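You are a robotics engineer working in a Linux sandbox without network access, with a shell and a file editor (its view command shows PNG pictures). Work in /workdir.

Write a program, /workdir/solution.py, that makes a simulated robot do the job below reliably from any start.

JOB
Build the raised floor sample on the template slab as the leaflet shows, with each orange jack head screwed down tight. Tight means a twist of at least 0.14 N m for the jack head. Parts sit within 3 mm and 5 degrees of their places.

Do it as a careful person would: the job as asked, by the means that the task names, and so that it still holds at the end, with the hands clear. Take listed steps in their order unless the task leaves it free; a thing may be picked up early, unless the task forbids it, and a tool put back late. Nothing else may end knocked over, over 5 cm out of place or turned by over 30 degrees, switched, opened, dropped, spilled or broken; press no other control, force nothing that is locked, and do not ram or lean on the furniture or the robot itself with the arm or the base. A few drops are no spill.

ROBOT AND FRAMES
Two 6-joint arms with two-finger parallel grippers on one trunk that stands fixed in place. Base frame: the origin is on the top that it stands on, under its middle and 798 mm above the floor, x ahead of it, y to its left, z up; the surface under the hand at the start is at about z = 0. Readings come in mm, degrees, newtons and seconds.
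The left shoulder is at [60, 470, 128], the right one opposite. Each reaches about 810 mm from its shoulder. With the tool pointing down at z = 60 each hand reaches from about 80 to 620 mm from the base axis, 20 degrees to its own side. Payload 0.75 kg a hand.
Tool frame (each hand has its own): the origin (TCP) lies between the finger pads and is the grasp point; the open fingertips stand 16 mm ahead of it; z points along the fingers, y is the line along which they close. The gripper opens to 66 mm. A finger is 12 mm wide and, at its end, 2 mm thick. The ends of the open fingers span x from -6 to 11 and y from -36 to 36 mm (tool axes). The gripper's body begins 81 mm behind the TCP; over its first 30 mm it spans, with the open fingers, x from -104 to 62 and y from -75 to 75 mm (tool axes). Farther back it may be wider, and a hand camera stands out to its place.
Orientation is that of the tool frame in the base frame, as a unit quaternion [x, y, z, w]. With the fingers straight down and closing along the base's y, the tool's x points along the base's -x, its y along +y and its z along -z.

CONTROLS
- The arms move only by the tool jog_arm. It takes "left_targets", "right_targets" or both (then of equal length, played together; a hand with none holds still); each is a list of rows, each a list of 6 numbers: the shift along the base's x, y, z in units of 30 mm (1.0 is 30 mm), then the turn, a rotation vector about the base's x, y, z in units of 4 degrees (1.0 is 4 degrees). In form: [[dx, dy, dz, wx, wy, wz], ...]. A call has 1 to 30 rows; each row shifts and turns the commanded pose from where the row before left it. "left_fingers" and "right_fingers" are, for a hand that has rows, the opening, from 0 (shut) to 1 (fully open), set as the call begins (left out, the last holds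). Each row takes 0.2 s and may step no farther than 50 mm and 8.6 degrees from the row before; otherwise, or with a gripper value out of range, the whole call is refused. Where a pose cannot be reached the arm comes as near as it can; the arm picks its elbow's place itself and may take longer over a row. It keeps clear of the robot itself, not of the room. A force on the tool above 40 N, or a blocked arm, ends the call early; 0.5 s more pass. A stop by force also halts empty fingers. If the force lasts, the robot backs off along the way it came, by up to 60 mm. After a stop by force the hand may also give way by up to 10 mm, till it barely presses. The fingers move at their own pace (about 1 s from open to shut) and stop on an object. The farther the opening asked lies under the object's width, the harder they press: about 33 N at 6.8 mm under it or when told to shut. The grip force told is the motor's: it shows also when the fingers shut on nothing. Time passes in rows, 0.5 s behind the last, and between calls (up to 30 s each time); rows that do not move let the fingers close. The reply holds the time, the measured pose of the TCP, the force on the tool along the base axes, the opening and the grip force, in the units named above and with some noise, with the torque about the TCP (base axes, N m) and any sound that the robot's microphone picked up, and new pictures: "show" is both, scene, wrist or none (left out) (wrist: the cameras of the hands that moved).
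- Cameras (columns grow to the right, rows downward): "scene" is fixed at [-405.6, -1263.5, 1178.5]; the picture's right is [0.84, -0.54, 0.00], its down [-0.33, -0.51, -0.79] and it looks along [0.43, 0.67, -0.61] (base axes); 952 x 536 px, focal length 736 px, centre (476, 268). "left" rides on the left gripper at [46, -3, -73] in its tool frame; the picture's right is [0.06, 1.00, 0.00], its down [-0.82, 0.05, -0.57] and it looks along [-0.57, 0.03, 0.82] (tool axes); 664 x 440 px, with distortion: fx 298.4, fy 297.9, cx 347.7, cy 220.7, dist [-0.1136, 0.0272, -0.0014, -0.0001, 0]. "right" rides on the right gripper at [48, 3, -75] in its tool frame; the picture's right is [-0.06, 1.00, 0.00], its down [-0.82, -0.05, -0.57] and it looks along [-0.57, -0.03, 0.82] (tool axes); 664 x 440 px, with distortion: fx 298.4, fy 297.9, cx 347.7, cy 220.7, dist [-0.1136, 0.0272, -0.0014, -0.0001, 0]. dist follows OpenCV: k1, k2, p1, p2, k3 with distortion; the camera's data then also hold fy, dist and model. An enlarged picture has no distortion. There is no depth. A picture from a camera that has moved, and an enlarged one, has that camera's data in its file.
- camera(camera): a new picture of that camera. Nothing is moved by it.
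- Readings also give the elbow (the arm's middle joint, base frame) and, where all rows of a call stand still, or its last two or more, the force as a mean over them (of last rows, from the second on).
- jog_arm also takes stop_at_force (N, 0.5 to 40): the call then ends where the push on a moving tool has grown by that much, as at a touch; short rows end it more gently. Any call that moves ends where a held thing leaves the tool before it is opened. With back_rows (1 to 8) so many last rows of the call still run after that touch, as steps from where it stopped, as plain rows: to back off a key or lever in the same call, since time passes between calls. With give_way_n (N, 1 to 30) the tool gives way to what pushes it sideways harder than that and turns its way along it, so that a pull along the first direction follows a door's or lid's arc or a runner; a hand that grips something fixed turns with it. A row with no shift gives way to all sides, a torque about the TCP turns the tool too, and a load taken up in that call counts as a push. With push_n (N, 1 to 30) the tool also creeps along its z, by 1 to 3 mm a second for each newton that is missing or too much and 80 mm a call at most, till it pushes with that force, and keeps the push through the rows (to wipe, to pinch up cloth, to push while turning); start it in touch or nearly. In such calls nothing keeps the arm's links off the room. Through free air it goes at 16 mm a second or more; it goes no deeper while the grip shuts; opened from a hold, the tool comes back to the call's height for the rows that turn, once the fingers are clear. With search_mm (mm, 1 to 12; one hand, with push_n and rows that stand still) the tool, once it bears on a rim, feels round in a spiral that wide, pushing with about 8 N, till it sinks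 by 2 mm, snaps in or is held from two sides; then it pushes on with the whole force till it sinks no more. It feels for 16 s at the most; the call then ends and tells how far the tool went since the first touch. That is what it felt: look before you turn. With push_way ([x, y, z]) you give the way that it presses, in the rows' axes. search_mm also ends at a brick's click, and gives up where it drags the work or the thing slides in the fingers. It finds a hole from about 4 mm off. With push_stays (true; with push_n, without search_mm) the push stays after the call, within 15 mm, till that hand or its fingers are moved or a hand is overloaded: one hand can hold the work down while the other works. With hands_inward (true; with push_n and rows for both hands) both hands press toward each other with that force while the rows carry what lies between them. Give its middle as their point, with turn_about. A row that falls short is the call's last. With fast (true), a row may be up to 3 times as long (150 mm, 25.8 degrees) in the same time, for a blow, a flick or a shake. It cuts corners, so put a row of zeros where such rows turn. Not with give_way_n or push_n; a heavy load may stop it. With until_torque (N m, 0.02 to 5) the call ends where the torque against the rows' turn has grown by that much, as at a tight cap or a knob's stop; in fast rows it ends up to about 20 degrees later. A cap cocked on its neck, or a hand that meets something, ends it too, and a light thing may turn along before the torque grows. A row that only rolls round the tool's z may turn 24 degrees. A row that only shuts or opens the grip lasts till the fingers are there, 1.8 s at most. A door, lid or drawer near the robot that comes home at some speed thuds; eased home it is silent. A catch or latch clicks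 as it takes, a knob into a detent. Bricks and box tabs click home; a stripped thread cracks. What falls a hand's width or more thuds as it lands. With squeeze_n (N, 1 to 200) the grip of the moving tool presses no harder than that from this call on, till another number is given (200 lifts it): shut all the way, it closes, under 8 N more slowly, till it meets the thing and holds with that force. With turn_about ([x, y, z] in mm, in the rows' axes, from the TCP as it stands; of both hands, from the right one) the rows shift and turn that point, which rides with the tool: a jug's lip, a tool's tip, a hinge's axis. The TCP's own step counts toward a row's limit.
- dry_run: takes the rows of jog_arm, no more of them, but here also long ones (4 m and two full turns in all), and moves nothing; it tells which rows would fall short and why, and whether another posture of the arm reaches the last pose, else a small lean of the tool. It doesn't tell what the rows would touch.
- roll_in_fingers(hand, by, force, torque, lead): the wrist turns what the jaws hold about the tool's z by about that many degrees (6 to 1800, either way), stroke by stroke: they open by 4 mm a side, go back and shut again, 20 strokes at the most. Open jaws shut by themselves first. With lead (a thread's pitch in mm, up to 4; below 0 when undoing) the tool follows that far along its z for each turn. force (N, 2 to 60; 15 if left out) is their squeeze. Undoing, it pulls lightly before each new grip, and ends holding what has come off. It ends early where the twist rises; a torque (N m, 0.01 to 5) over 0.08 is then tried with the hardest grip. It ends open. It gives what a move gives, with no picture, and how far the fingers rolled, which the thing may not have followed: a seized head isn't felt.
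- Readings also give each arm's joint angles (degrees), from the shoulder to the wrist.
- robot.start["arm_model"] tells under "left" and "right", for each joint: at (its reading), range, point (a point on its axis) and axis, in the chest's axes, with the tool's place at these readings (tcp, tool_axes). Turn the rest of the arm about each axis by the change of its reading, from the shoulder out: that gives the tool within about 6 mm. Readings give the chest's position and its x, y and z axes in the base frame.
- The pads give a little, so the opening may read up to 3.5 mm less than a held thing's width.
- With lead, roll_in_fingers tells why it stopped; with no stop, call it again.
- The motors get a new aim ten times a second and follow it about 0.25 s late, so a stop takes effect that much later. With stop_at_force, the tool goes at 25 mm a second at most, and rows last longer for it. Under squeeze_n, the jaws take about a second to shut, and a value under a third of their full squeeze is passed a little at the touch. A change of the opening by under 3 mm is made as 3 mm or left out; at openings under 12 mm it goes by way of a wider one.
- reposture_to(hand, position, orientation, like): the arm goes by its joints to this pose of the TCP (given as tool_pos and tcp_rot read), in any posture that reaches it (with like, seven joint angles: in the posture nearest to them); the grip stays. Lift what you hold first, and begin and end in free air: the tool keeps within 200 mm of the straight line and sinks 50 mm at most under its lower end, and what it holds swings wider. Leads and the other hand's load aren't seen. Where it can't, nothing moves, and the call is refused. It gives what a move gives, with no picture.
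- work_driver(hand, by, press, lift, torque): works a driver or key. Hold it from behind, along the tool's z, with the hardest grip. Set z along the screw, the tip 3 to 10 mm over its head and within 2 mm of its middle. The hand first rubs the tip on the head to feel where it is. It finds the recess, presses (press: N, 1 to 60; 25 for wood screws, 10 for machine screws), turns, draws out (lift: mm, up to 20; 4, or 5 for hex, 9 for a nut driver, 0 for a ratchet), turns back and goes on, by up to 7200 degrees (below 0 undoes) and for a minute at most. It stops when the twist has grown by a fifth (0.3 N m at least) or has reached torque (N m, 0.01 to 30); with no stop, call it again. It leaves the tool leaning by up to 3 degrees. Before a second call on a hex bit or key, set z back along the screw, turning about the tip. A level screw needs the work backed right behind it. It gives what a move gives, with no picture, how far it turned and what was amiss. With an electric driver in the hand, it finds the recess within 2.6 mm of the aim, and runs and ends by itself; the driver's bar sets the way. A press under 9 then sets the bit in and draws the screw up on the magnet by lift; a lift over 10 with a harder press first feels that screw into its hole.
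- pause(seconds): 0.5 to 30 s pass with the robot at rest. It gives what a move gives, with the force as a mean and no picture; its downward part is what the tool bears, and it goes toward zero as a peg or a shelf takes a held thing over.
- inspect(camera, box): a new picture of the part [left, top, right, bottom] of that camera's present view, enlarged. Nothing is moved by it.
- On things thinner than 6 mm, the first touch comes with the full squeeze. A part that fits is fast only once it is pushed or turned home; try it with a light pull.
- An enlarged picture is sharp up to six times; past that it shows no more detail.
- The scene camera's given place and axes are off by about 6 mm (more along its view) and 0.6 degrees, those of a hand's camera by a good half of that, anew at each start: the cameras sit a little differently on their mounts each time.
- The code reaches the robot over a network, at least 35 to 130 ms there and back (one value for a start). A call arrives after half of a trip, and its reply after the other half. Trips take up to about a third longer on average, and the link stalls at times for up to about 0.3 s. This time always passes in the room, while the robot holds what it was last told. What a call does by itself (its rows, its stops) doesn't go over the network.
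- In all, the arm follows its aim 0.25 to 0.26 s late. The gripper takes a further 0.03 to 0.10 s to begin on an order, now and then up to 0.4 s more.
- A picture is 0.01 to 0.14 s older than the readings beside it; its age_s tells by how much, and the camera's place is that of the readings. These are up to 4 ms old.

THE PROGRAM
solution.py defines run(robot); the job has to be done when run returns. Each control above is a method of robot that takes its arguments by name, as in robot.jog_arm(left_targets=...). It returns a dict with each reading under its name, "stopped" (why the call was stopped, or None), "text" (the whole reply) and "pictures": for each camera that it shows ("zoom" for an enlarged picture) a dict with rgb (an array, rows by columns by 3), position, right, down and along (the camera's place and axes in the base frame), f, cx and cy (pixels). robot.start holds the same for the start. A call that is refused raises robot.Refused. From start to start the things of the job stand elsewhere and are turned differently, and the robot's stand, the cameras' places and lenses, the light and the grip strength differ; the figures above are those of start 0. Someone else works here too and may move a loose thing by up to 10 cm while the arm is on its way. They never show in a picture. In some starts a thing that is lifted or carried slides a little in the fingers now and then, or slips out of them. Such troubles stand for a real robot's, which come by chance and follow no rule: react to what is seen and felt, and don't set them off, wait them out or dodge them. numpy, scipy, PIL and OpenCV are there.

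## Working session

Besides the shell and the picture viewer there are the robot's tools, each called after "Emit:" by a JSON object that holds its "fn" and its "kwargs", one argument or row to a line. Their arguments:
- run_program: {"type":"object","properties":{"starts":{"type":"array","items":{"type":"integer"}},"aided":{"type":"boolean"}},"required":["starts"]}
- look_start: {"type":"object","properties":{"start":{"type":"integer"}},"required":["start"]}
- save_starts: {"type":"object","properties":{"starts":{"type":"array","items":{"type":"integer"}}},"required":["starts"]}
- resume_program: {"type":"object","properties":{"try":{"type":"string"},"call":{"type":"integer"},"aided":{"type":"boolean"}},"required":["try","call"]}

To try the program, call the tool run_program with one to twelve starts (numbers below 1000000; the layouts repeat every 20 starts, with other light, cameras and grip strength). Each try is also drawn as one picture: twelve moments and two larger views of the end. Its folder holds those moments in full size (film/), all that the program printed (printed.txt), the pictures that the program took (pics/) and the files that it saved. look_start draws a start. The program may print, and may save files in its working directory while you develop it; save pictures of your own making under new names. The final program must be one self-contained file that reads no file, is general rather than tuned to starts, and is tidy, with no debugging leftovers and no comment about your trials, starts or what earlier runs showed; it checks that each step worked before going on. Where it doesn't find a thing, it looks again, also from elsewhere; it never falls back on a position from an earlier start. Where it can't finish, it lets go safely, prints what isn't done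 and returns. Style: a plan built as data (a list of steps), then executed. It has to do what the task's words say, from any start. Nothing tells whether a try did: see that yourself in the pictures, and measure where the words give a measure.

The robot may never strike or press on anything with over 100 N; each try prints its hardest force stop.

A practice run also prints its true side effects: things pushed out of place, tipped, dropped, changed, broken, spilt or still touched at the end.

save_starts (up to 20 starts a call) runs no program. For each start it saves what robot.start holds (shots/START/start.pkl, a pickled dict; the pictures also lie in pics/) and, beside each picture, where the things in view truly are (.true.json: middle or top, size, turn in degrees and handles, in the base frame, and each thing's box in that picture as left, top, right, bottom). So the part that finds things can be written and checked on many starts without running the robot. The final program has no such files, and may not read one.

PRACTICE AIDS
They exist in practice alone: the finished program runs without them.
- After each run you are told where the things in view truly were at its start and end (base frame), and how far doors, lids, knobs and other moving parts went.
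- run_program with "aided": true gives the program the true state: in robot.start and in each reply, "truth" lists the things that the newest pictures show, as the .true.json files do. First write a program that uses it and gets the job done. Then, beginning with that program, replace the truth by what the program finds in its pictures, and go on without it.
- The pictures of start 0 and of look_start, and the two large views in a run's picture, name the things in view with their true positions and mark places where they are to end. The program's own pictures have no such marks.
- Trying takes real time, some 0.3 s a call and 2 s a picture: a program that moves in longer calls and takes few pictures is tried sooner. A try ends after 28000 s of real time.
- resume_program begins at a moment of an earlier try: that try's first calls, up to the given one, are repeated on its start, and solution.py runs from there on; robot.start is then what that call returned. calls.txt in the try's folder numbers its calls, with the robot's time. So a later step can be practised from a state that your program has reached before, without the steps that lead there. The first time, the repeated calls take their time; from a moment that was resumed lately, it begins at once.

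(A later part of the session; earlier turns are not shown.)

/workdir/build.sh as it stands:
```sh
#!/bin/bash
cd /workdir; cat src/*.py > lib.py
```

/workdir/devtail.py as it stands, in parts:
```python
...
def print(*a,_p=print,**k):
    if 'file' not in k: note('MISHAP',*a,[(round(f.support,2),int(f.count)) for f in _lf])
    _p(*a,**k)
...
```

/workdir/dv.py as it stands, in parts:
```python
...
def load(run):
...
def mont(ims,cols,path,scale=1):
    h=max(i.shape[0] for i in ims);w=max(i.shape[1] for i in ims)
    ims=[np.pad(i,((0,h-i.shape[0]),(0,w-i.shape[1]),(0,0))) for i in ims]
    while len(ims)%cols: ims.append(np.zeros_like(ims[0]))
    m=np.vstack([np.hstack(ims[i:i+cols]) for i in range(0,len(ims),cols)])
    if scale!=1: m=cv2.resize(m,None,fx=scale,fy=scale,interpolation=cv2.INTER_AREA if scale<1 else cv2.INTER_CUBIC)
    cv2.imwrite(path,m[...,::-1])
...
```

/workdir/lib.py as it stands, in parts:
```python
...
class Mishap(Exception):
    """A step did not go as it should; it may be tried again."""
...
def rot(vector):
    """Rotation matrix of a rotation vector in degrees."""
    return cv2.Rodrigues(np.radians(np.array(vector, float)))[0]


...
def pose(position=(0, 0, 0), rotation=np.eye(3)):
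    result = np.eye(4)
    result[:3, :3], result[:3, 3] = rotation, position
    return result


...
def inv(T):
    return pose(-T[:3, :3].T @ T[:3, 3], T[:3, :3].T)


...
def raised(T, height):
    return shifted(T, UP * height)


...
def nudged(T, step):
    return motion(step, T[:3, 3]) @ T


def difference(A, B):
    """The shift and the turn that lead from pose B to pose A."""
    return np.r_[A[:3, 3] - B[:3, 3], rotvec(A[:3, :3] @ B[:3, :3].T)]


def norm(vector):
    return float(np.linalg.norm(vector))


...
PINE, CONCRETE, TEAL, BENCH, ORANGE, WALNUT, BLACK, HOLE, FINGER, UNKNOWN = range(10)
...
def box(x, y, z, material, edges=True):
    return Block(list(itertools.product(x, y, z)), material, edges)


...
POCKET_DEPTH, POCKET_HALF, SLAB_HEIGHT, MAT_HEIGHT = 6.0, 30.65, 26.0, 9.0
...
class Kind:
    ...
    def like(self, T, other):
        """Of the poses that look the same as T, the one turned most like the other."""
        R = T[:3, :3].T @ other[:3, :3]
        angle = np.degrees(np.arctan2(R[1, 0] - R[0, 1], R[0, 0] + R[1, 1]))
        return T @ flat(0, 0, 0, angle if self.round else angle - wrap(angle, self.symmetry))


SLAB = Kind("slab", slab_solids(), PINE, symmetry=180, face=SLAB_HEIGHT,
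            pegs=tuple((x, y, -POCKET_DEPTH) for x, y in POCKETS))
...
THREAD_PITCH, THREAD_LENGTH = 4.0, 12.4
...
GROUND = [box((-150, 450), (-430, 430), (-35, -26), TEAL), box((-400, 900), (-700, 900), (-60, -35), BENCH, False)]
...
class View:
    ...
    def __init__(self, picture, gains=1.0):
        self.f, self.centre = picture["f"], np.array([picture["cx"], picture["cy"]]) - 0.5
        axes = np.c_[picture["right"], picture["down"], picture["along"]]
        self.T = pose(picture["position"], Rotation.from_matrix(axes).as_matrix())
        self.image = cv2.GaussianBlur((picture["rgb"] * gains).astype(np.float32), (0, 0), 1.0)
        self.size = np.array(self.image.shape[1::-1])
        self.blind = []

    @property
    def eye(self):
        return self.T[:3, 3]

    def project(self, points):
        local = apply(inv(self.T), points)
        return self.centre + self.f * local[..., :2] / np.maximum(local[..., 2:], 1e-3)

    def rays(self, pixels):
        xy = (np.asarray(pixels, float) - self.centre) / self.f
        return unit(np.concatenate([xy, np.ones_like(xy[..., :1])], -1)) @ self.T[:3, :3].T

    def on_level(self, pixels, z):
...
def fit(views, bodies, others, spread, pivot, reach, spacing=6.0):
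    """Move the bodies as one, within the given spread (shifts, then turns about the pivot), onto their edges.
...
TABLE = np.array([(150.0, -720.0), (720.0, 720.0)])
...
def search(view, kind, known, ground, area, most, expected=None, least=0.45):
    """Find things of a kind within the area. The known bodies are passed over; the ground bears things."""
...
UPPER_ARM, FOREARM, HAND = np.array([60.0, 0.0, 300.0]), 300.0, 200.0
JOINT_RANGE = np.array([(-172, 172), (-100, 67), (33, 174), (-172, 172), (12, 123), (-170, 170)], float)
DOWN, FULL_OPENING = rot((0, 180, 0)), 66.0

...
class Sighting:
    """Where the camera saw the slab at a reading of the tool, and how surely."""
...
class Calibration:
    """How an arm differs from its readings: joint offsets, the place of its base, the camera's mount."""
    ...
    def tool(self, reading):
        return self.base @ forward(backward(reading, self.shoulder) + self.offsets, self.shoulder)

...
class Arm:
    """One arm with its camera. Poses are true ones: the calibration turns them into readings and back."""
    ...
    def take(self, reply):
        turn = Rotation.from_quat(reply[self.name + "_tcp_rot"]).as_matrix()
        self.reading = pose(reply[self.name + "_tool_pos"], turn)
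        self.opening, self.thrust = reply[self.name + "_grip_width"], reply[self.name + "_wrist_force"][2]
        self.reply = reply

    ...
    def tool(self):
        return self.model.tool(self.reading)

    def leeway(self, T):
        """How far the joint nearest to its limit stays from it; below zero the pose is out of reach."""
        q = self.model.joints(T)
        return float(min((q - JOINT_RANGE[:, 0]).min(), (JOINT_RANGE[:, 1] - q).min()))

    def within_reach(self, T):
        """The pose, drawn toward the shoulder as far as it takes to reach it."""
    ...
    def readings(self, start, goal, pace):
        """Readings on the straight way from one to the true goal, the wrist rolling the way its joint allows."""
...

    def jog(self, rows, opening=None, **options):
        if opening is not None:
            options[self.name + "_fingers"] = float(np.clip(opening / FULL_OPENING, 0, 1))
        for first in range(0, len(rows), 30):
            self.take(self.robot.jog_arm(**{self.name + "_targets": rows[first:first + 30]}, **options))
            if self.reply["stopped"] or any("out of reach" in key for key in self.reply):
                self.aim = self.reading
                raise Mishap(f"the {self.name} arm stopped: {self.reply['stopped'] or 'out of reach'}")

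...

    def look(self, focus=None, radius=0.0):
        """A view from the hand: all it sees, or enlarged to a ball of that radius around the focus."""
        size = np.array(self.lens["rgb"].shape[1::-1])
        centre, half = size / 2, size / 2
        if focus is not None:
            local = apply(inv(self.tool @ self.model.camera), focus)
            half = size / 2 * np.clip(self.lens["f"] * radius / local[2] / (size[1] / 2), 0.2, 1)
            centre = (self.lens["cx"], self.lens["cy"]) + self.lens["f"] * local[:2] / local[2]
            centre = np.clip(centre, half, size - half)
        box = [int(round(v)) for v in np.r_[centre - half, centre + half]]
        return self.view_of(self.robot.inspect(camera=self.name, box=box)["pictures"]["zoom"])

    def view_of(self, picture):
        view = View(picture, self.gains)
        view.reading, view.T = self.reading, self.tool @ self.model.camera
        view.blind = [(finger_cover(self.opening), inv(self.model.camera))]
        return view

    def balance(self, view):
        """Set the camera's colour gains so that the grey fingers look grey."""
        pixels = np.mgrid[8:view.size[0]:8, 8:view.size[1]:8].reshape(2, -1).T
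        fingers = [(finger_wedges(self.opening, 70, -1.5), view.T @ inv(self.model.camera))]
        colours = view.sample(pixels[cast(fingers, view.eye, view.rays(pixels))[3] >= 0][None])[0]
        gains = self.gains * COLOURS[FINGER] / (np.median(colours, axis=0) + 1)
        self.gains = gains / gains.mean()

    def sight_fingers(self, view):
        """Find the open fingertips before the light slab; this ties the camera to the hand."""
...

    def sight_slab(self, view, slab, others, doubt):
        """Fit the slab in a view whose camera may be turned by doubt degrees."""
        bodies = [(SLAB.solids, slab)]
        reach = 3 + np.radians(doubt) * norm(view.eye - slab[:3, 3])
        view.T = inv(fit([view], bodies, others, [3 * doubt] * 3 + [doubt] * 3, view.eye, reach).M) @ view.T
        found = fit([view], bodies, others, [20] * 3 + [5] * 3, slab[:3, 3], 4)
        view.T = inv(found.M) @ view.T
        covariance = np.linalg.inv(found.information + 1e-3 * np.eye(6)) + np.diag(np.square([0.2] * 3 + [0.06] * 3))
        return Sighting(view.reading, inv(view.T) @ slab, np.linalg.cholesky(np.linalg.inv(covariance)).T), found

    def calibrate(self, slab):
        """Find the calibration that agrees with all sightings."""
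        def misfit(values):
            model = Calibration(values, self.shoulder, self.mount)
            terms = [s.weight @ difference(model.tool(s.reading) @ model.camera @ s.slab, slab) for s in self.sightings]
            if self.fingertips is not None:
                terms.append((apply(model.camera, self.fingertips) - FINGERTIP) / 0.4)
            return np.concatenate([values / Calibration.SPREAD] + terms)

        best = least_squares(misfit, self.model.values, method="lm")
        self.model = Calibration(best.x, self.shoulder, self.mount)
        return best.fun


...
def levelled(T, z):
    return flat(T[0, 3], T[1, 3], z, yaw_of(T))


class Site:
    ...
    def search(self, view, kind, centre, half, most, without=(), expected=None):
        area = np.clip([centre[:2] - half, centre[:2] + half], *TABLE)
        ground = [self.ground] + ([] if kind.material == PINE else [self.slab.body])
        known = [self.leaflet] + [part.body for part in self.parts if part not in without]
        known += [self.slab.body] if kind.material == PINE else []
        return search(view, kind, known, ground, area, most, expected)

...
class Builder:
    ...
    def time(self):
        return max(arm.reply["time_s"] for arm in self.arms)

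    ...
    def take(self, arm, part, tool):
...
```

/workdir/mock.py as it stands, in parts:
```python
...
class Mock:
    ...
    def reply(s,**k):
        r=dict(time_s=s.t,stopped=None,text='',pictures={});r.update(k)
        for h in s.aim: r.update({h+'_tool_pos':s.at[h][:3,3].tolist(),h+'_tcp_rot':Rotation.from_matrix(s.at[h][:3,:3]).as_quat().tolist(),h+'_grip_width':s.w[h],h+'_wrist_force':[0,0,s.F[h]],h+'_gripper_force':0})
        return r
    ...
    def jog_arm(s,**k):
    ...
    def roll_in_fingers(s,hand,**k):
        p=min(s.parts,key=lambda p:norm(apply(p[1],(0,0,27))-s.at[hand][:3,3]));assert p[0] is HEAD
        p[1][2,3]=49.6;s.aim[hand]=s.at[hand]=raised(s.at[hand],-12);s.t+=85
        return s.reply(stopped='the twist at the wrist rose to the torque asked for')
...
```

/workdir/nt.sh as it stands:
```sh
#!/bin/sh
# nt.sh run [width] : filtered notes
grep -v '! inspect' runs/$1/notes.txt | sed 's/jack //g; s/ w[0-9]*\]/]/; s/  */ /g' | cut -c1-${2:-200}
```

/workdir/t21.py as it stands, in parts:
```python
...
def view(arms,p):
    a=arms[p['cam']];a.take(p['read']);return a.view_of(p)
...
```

```bash
cd /workdir && cat > t32.py <<'E'
import pickle,numpy as np,dv,sys,glob
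from lib import *
np.set_printoptions(suppress=True,precision=1,linewidth=220)
for run in sys.argv[1:]:
  L=pickle.load(open(f'{run}/log.pkl','rb'));prev=None
  for i,name,k,d,p in L:
    if name=='roll_in_fingers':
        h=k['hand'];A=dv.tool(prev,h);B=dv.tool(d,h)
        print(run[-7:],i,h,A[:3,3],'moved',difference(B,A),'q5 %.0f->%.0f'%(prev[h+'_joint angles'][-1],d[h+'_joint angles'][-1]),'%.0fs'%(d['time_s']-prev['time_s']),d.get('fingers rolled'),d.get('strokes'),(d['stopped'] or '')[:25],'w',d[h+'_grip_width'],d[h+'_wrist_force'],d[h+'_torque'])
        last=d
    if 'left_tool_pos' in d: prev=d
print(last['text'])
E
python3 t32.py runs/013_start2{0,2,4}
```

```text
start20 252 right [ 403.3 -127.6   94.1] moved [  0.4   2.1  11.7  -0.8   0.8 -18.5] q5 -51->-32 59s 560.0 4 the grip shut on nothing w 10.8 [0.5, -0.2, 2.3] [0.03, 0.03, -0.02]
start20 264 right [ 402.8 -125.7   83.3] moved [  -0.1   -0.8   -1.6   -4.9    3.  -128.9] q5 -50->78 45s 509.0 5 the twist at the wrist ro w 66.0 [-2.3, -2.7, 0.0] [0.05, -0.03, -0.01]
start20 410 right [ 284.7 -126.7   90.2] moved [  -2.4    1.7   -6.5   -4.7    1.6 -157.6] q5 -9->150 65s 1060.0 7  w 65.4 [-1.0, -0.7, -1.0] [-0.01, -0.02, 0.01]
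start20 422 right [ 283.2 -126.4   77.6] moved [ -0.1   0.3  -0.3  -0.8   0.1 -24.7] q5 -9->16 14s 25.0 2 the twist at the wrist ro w 65.4 [-0.5, 0.2, 0.2] [-0.01, -0.05, 0.01]
start22 202 right [ 402.8 -127.3   92.5] moved [ -0.8  -0.1  10.8   3.2  -4.8 158.5] q5 -44->157 61s 740.0 5  w 66.0 [-1.1, -1.3, 0.3] [-0.05, 0.0, 0.03]
start22 215 right [ 402.9 -126.7   83.7] moved [   1.3   -0.4   -1.9   -1.5    4.8 -117. ] q5 -44->72 27s 329.0 4 the twist at the wrist ro w 65.4 [-1.2, -0.6, -0.8] [-0.05, 0.1, 0.01]
start22 252 right [ 283.  -127.1   89.7] moved [   0.1    0.     7.3   -4.7    3.4 -147.7] q5 -2->146 63s 870.0 6  w 65.8 [0.1, 1.4, 0.5] [-0.05, -0.01, 0.03]
start22 264 right [ 281.5 -126.    80.5] moved [ 1.2 -0.3  0.6 -0.7  1.1  7. ] q5 -2->-10 31s 202.0 4 the twist at the wrist ro w 65.6 [-0.1, 0.0, -0.4] [-0.02, -0.03, 0.01]
start22 302 left [404.4  64.4  91.7] moved [   0.8   -0.5   10.8    3.1    1.7 -123.6] q5 -38->-162 60s 214.0 5  w 65.9 [-2.5, 2.6, -0.7] [-0.08, -0.11, -0.03]
start22 314 left [403.9  65.8  85.5] moved [   0.7   -2.1   -5.4    2.8   -0.8 -108.8] q5 -38->-147 67s 334.0 5  w 65.6 [1.2, -1.6, 0.0] [-0.08, -0.07, 0.02]
start22 327 left [404.8  64.6  83.1] moved [  -0.9   -0.6    9.     3.1   -0.5 -107.8] q5 -38->-146 62s 382.0 5  w 65.6 [1.4, -2.6, 1.1] [0.02, 0.05, 0.04]
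start22 340 left [405.2  64.3  80.8] moved [ 2.8 -2.1  1.2 -3.5 -0.9 75.4] q5 -38->37 41s 161.0 4 the twist at the wrist ro w 65.8 [0.4, -0.3, 1.5] [0.05, 0.05, 0.01]
start22 379 left [285.   63.9  91.4] moved [   1.2   -0.7    4.7    3.5    2.1 -147.9] q5 3->-145 70s 870.0 6  w 65.8 [-0.8, 1.2, 0.2] [-0.04, 0.0, 0.01]
start22 392 left [284.4  64.2  83.7] moved [ 0.5 -0.6  1.8 -0.2  0.1 15.7] q5 3->19 30s 201.0 4 the twist at the wrist ro w 66.0 [0.2, -2.1, 1.8] [0.14, 0.02, -0.02]
start24 194 right [ 403.9 -124.    91.8] moved [ -2.5  -0.8  -0.7  -6.5   0.7 154.1] q5 -50->156 62s 920.0 6  w 65.7 [1.5, 1.5, 0.0] [0.08, -0.07, 0.01]
start24 207 right [ 404.  -123.5   79.6] moved [   1.4    2.     2.5    5.2    0.1 -127.8] q5 -50->78 17s 151.0 3 the twist at the wrist ro w 65.7 [1.6, 1.0, 1.7] [-0.07, 0.05, -0.02]
time_s: 353.6
left_tool_pos: [247.0, 441.0, 305.7]
left_tcp_rot: [0.112, 0.993, 0.022, -0.017]
left_wrist_force: [0.2, 0.0, 0.6]
left_mean force: [0.16, -0.09, 0.12]
left_torque: [0.02, 0.0, -0.01]
left_grip_width: 66.1
left_gripper_force: 0.0
left_joint angles: [11.3, -28.6, 0.0, 102.1, -2.5, 108.7, -2.3]
left_elbow: [-29.2, 488.0, 419.8]
right_tool_pos: [405.4, -121.5, 82.1]
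right_tcp_rot: [0.271, 0.962, 0.007, 0.019]
right_wrist_force: [1.6, 1.0, 1.7]
right_mean force: [1.55, 1.37, 0.24]
right_torque: [-0.07, 0.05, -0.02]
right_grip_width: 65.7
right_gripper_force: 0.1
right_joint angles: [45.9, 28.5, 0.0, 77.3, -1.6, 72.4, 77.8]
right_elbow: [196.0, -330.0, 362.9]
chest position: [0.1, 0.2, 128.1]
chest axes: [[1.0, 0.0, 0.0], [0.0, 1.0, 0.0], [0.0, 0.0, 1.0]]
fingers rolled: 151.0
strokes: 3
stopped: the twist at the wrist rose to the torque asked for
```

```bash
cd /workdir && python3 - <<'E'
import dv,cv2
L,P=dv.load('runs/013_start22')
ims=[p['rgb'] for p in P if p['n'] in (405,407,427,439,471,474,491,541,601)]
dv.mont(ims,3,'v/a.png',0.9)
E
./nt.sh 013_start24 150 | awk '/STEP 1 /,/STEP 5/' | grep 'STEP\|way\|refind\|lower' | cut -c1-120
```

```text
[37 t57] STEP 1 set foot at (60, 95)
[50 t97] way 0.47 left [467.6 256. 6.8 0.6 1.9] lean 0.55 0.0 yaw 2 -89 grip [ 0. 0. 26.] leeway 35.75 25.13
[73 t128] lower -0.32 -2.9,1.1,19.5,0.2:-1 -2.0,1.9,14.8,-0.2:-1 1.4,2.0,13.8,0.0:-0 1.1,-1.2,13.3,0.0:2 0.4,-0.6,10.5,0
[77 t132] STEP 2 set foot at (-60, 95)
[77 t132] way 0.44 left [272.4 256.4 6.4 0.9 0.8] lean 0.86 0.0 yaw -89 -89 grip [ 0. 0. 26.] leeway 40.92 39.5
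[100 t156] lower 0.3 -2.9,2.8,12.0,-0.0:-1 0.2,1.5,11.0,0.0:-0 0.9,0.6,9.7,0.4:-0 0.8,-0.7,8.9,0.1:1 -0.3,-0.2,7.4,0.1:1
[104 t159] STEP 3 set foot at (60, -95)
[104 t159] way 0.5 right [ 360.8 -290.6 7.7 0.5 -4.1] lean 0.47 0.0 yaw -4 91 grip [ 0. 0. 26.] leeway 40.69 36.57
[128 t188] lower -0.51 -1.0,-1.9,20.7,0.1:1 -0.1,-1.9,17.4,-0.1:0 0.4,0.8,16.3,-0.2:2 0.3,0.4,14.3,-0.2:1 -0.5,-0.0,12.6
[132 t192] STEP 4 set foot at (-60, -95)
[132 t192] way 0.41 right [ 261.8 -316.1 7.7 0.8 44.9] lean 0.78 0.0 yaw 45 91 grip [ 0. 0. 26.] leeway 36.15 48.66
[155 t216] lower -0.32 -1.5,-1.9,23.9,0.1:1 -0.6,-2.1,20.7,-0.0:1 0.2,-0.2,19.2,-0.2:1 0.4,0.0,17.3,-0.2:-0 0.2,0.6,15.0
[159 t219] STEP 5 set head at (60, -95)
```

View /workdir/v/a.png

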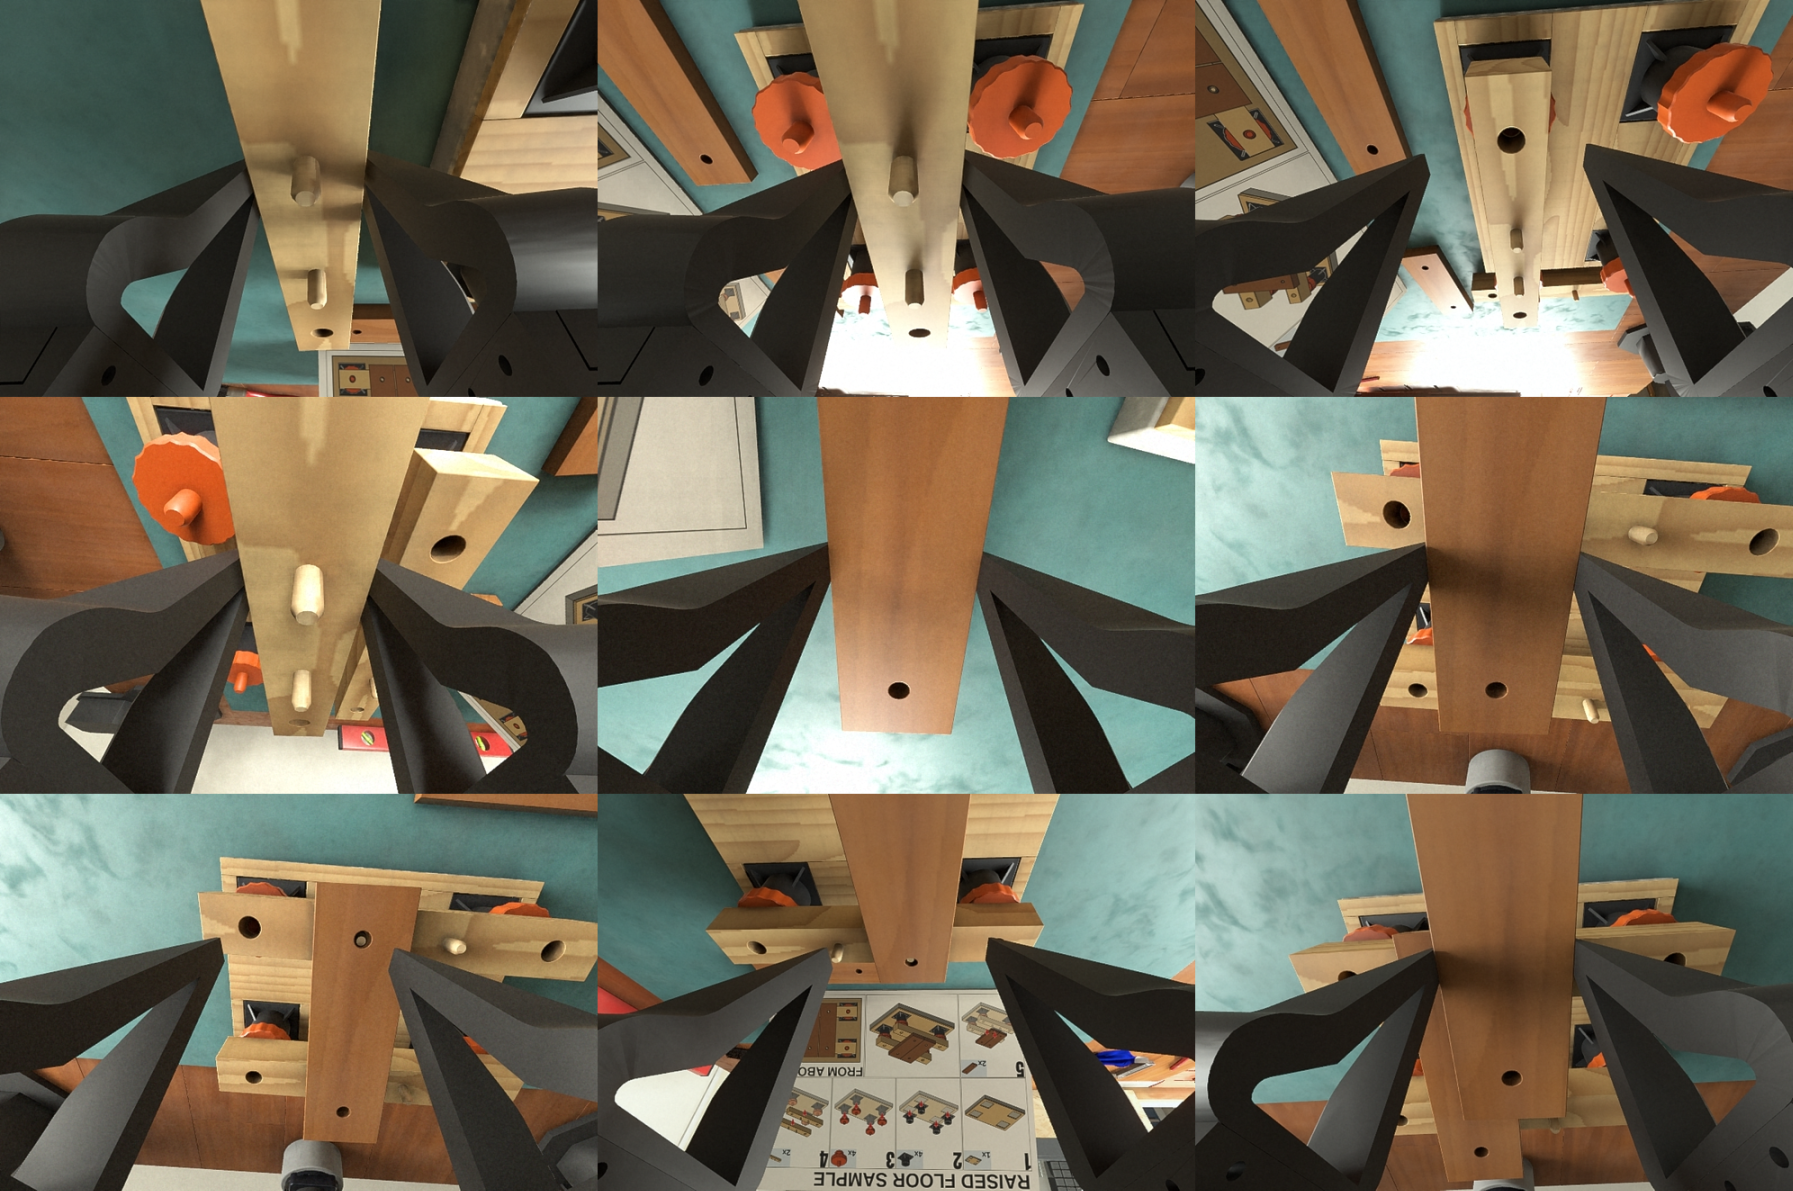

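```bash
cd /workdir
cp -r src src_013 && python3 - <<'E'
import re
def sub(f,a,b):
    s=open(f).read();assert s.count(a)==1,(f,a,s.count(a));open(f,'w').write(s.replace(a,b))
f='src/e_arm.py'
sub(f,"(33, 174), (-172, 172), (12, 123)","(33, 164), (-172, 172), (12, 123)")
sub(f,"DOWN, FULL_OPENING = rot((0, 180, 0)), 66.0","DOWN, FULL_OPENING, ROW_UNITS = rot((0, 180, 0)), 66.0, np.array([30.0, 30, 30, 4, 4, 4])")
sub(f,'''    def leeway(self, T):''','''    @property
    def command(self):
        return self.model.tool(self.aim)

    def leeway(self, T):''')
s=open(f).read()
a=s.index("    def jog(self, rows");b=s.index("    def look(self")
s=s[:a]+'''    def jog(self, steps, opening=None):
        """Shift and turn the command by these steps, one to a row."""
        options = {} if opening is None else {self.name + "_fingers": float(np.clip(opening / FULL_OPENING, 0, 1))}
        for first in range(0, len(steps), 30):
            some = np.array(steps[first:first + 30], float)
            self.take(self.robot.jog_arm(**{self.name + "_targets": (some / ROW_UNITS).tolist()}, **options))
            if self.reply["stopped"] or any("out of reach" in key for key in self.reply):
                self.aim = self.reading
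                raise Mishap(f"the {self.name} arm stopped: {self.reply['stopped'] or 'out of reach'}")
            for step in some:
                self.aim = nudged(self.aim, step)

    def move(self, *poses, pace=45.0, rest=0, opening=None):
        """Go through the poses in straight lines, pace mm to a row."""
        way = [self.aim]
        for T in poses:
            way += self.readings(way[-1], T, pace)
        self.jog([difference(b, a) for a, b in zip(way, way[1:])] + [np.zeros(6)] * rest, opening)

    def grip(self, opening):
        self.jog([np.zeros(6)], opening)

    def rise(self, height, pace=14.0):
        self.move(*(self.within_reach(raised(self.command, h)) for h in (height / 2, height)), pace=pace)

    def descend(self, goal):
        """Come down on the goal through free air in stages, making up for the lag that each one shows."""
        bias = np.zeros(6)
        for height in (38, 20, 8, 0, 0, 0):
            self.move(nudged(raised(goal, height), bias), pace=9)
            miss = difference(self.tool, raised(goal, height))
            if height < 30 and miss[2] > 6 and self.thrust > 8:
                raise Mishap("the fingers met something")
            if height == 0 and miss[2] < 1.2:
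                break
            bias -= 0.8 * np.clip(miss, -10, 10)

    def lower(self, goal, rim, push, lever=30.0):
        """Feel down toward the goal, steering while above the rim, till the tool bears with the push.

        The lever is how far from the tool the aim matters. Tells how far above the goal it has stopped.
        """
        bias, free, dawdles = difference(self.command, goal) * (0, 0, 1, 0, 0, 0), [], 0
        self.move(self.within_reach(nudged(goal, bias)), pace=20)
        for _ in range(60):
            miss = difference(self.tool, goal)
            above = miss[2] - rim
            if above > 2 and self.thrust < 6 or not free:
                free.append(self.thrust)
            if self.thrust - np.median(free[-6:]) > push + 4 * (above > 3) or miss[2] < -4:
                break
            step = np.clip((above - 4) / 3, 2, 7)
            if above > -1:
                bias -= np.clip(miss, -3, 3) * (0.7, 0.7, 0, 0.5, 0.5, 0.5)
                if above < 5 and norm(miss[:2]) + lever * np.radians(abs(miss[5])) > 1.3 and dawdles < 6:
                    step, dawdles = 0.7, dawdles + 1
            bias[2] -= step
            self.move(nudged(goal, bias), pace=8)
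        return miss[2]

    def roll(self, by, torque):
        """Turn what lies between the fingers along its thread; tells whether it came to bear the torque."""
        self.take(self.robot.roll_in_fingers(hand=self.name, by=by, force=15, torque=torque, lead=THREAD_PITCH))
        self.aim = self.reading
        return "torque asked for" in (self.reply["stopped"] or "")

'''+s[b:]
a=s.index("    def sight_slab");b=s.index("    def calibrate")
s=s[:a]+'''    def sight_slab(self, view, slab, others, doubt):
        """Fit the slab in a view whose camera may be turned by doubt degrees, starting from many such turns."""
        bodies, read, reach = [(SLAB.solids, slab)], view.T, 3 + 0.035 * norm(view.eye - slab[:3, 3])

        def fitted(camera, spread, pivot, reach):
            view.T = camera
            found = fit([view], bodies, others, np.repeat(spread, 3), pivot, reach)
            return found, inv(found.M) @ camera

        turns = itertools.product(np.arange(-doubt, doubt + 1, 3), repeat=2)
        rough = [fitted(read @ pose(rotation=rot((*turn, 0))), (6, 2), read[:3, 3], reach)[1] for turn in turns]
        _, camera = max((fitted(T, (20, 5), slab[:3, 3], 4) for T in rough), key=lambda pair: pair[0].support)
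        found, camera = fitted(camera, (20, 5), slab[:3, 3], 3)
        covariance = np.linalg.inv(found.information + 1e-3 * np.eye(6)) + np.diag(np.square([0.2] * 3 + [0.06] * 3))
        return Sighting(view.reading, inv(camera) @ slab, np.linalg.cholesky(np.linalg.inv(covariance)).T), found

'''+s[b:]
open(f,'w').write(s)
E
./build.sh; cat > t33.py <<'E'
# replay of the gauge step on recorded pictures
import sys,time,dv,numpy as np
from lib import *
np.set_printoptions(suppress=True,precision=1,linewidth=220)
run=sys.argv[1];L,P=dv.load('runs/'+run);lo,hi=int(sys.argv[2]),int(sys.argv[3])
class R: pass
r=R();j=json=None
import pickle
s0=dict(L[0][3]);s0['pictures']={h:dv.pic(f'runs/{run}/pics/000_{h}.png') for h in('left','right')}
st={}
for h in('left','right'):
    pass
r.start=s0
SN=pickle.load(open('runs/'+run+'/snaps.pkl','rb'))
arms={h:Arm(r,h) for h in('right','left')}
nom=pickle.load(open('runs/013_start22/snaps.pkl','rb'))[1]['arms']
for i,h in enumerate(arms):
    a=arms[h];a.mount=(SN[1]['arms'] if SN else nom)[i][1];a.model=Calibration(a.model.values,a.shoulder,a.mount)
slab=None;mat=[([box(*TABLE.T,(0,MAT_HEIGHT),TEAL,False)],np.eye(4))];seen={h:0 for h in arms}
for p in P:
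    if not lo<=p['n']<=hi: continue
    a=arms[p['cam']];a.take(p['read']);seen[a.name]+=1;v=a.view_of(p);t=time.time()
    if seen[a.name]==1: a.balance(v);continue
    if p['f']>400: f=a.sight_fingers(v);a.calibrate(slab);print('fingers',round(f.support,2));continue
    if not a.sightings:
        for find in search(v,SLAB,[],mat,np.array([(200.,-320.),(520.,320.)]),2,least=.3):
            T=levelled(SLAB.like(find.T,np.eye(4)),35);v=a.view_of(p)
            s,f=a.sight_slab(v,T,mat,6);print(p['n'],'find',T[:3,3],round(f.support,2),int(f.count))
            if f.support>.55: break
        slab=T if slab is None else slab
    else: s,f=a.sight_slab(v,slab,[(GROUND,slab)],6 if len(a.sightings)<3 else 3)
    a.sightings.append(s);e=a.calibrate(slab)
    if a.name=='right': slab=levelled(inv(a.model.base)@slab,35);e=a.calibrate(slab)
    print(p['n'],a.name,'%.2f %d'%(f.support,f.count),'chi %.0f'%(e@e),np.linalg.norm(e[18:18+6*len(a.sightings)].reshape(-1,6),axis=1),'%.1fs'%(time.time()-t))
    if len(a.sightings)==7: print(a.model.values,e[:18],e[-3:],slab[:3,3])
E
export OMP_NUM_THREADS=1; python3 t33.py 013_start21 1 17 & python3 t33.py 013_start22 1 4 > /tmp/a; wait; cat /tmp/a; python3 t33.py 013_start24 5 37
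```

```text
4 find [341.2 -58.7  35. ] 0.68 82
4 right 0.68 82 chi 2 [0.4] 2.3s
fingers 0.52
7 right 0.61 142 chi 4 [0.5 0.1] 1.4s
9 right 0.70 103 chi 7 [0.6 0.8 1.2] 1.3s
11 right 0.68 103 chi 13 [0.5 0.6 2.  1.4] 0.6s
13 right 0.67 108 chi 16 [0.6 0.8 1.9 1.6 1.5] 0.6s
15 right 0.58 94 chi 18 [0.7 0.9 2.  1.5 1.7 1. ] 0.6s
17 right 0.59 109 chi 57 [0.8 1.3 2.3 2.  2.1 1.3 5.6] 0.7s
[-0.   0.3 -0.4  4.2 -1.7  1.7 -0.  -0.6 -0.6  0.4 -0.  -0.   3.6 -1.6  5.5 -0.  -0.1 -0.1] [-0.   0.3 -0.4  1.  -0.6  0.4 -0.  -0.  -0.2  0.7 -0.  -0.   1.  -0.4  0.9 -0.1 -0.2 -0.3] [-1.4  0.5  0.3] [342.2 -18.9  35. ]
4 find [349.2 -90.6  35. ] 0.6 67
4 right 0.60 67 chi 13 [1.] 2.4s
7 find [335.9 -20.1  35. ] 0.76 80
7 right 0.76 80 chi 0 [0.2] 2.3s
fingers 0.47
10 right 0.70 165 chi 4 [0.6 0.2] 1.6s
12 right 0.69 70 chi 6 [0.6 0.7 1. ] 1.5s
14 right 0.68 115 chi 11 [0.6 0.9 1.4 1.5] 0.7s
16 right 0.73 107 chi 14 [0.6 0.7 1.3 1.6 1.5] 0.6s
18 right 0.66 121 chi 20 [0.8 0.9 1.5 1.6 1.6 1.7] 0.7s
20 right 0.63 114 chi 24 [0.7 1.4 1.5 1.5 1.6 2.  1.7] 0.7s
[ 0.  -0.1  0.2  1.4  0.9  6.1  0.5 -0.2  1.   0.1  0.3 -0.  -1.1 -1.4 -2.3 -0.   0.   0.1] [ 0.  -0.1  0.2  0.4  0.3  1.5  0.  -0.   0.3  0.2  0.6 -0.  -0.3 -0.4 -0.4 -0.   0.   0.3] [-1.9 -0.3  0.3] [337.4 -26.5  35. ]
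24 find [400.7   8.3  35. ] 0.74 82
24 left 0.74 82 chi 4 [0.6] 2.7s
fingers 0.59
27 left 0.69 167 chi 70 [6.9 2. ] 1.5s
29 left 0.78 89 chi 78 [7.2 2.7 1.8] 1.3s
31 left 0.75 114 chi 87 [7.5 2.2 1.9 1.8] 0.5s
33 left 0.78 117 chi 90 [7.5 2.1 1.9 1.6 1. ] 0.6s
35 left 0.67 124 chi 96 [7.7 2.  2.  1.8 1.6 2. ] 0.6s
37 left 0.63 104 chi 98 [7.9 1.8 1.9 1.7 1.6 2.1 1. ] 0.7s
[  0.   -1.2   0.2  -4.2  -2.3   8.2 -20.3   2.9   1.1   1.    0.7   2.   -2.5   2.2   0.4  -0.2  -0.1   0.1] [ 0.  -1.2  0.2 -1.1 -0.8  2.1 -0.2  0.   0.4  2.   1.3  0.2 -0.7  0.6  0.1 -0.4 -0.4  0.1] [-1.8 -0.6  0.3] [337.4 -26.5  35. ]
```

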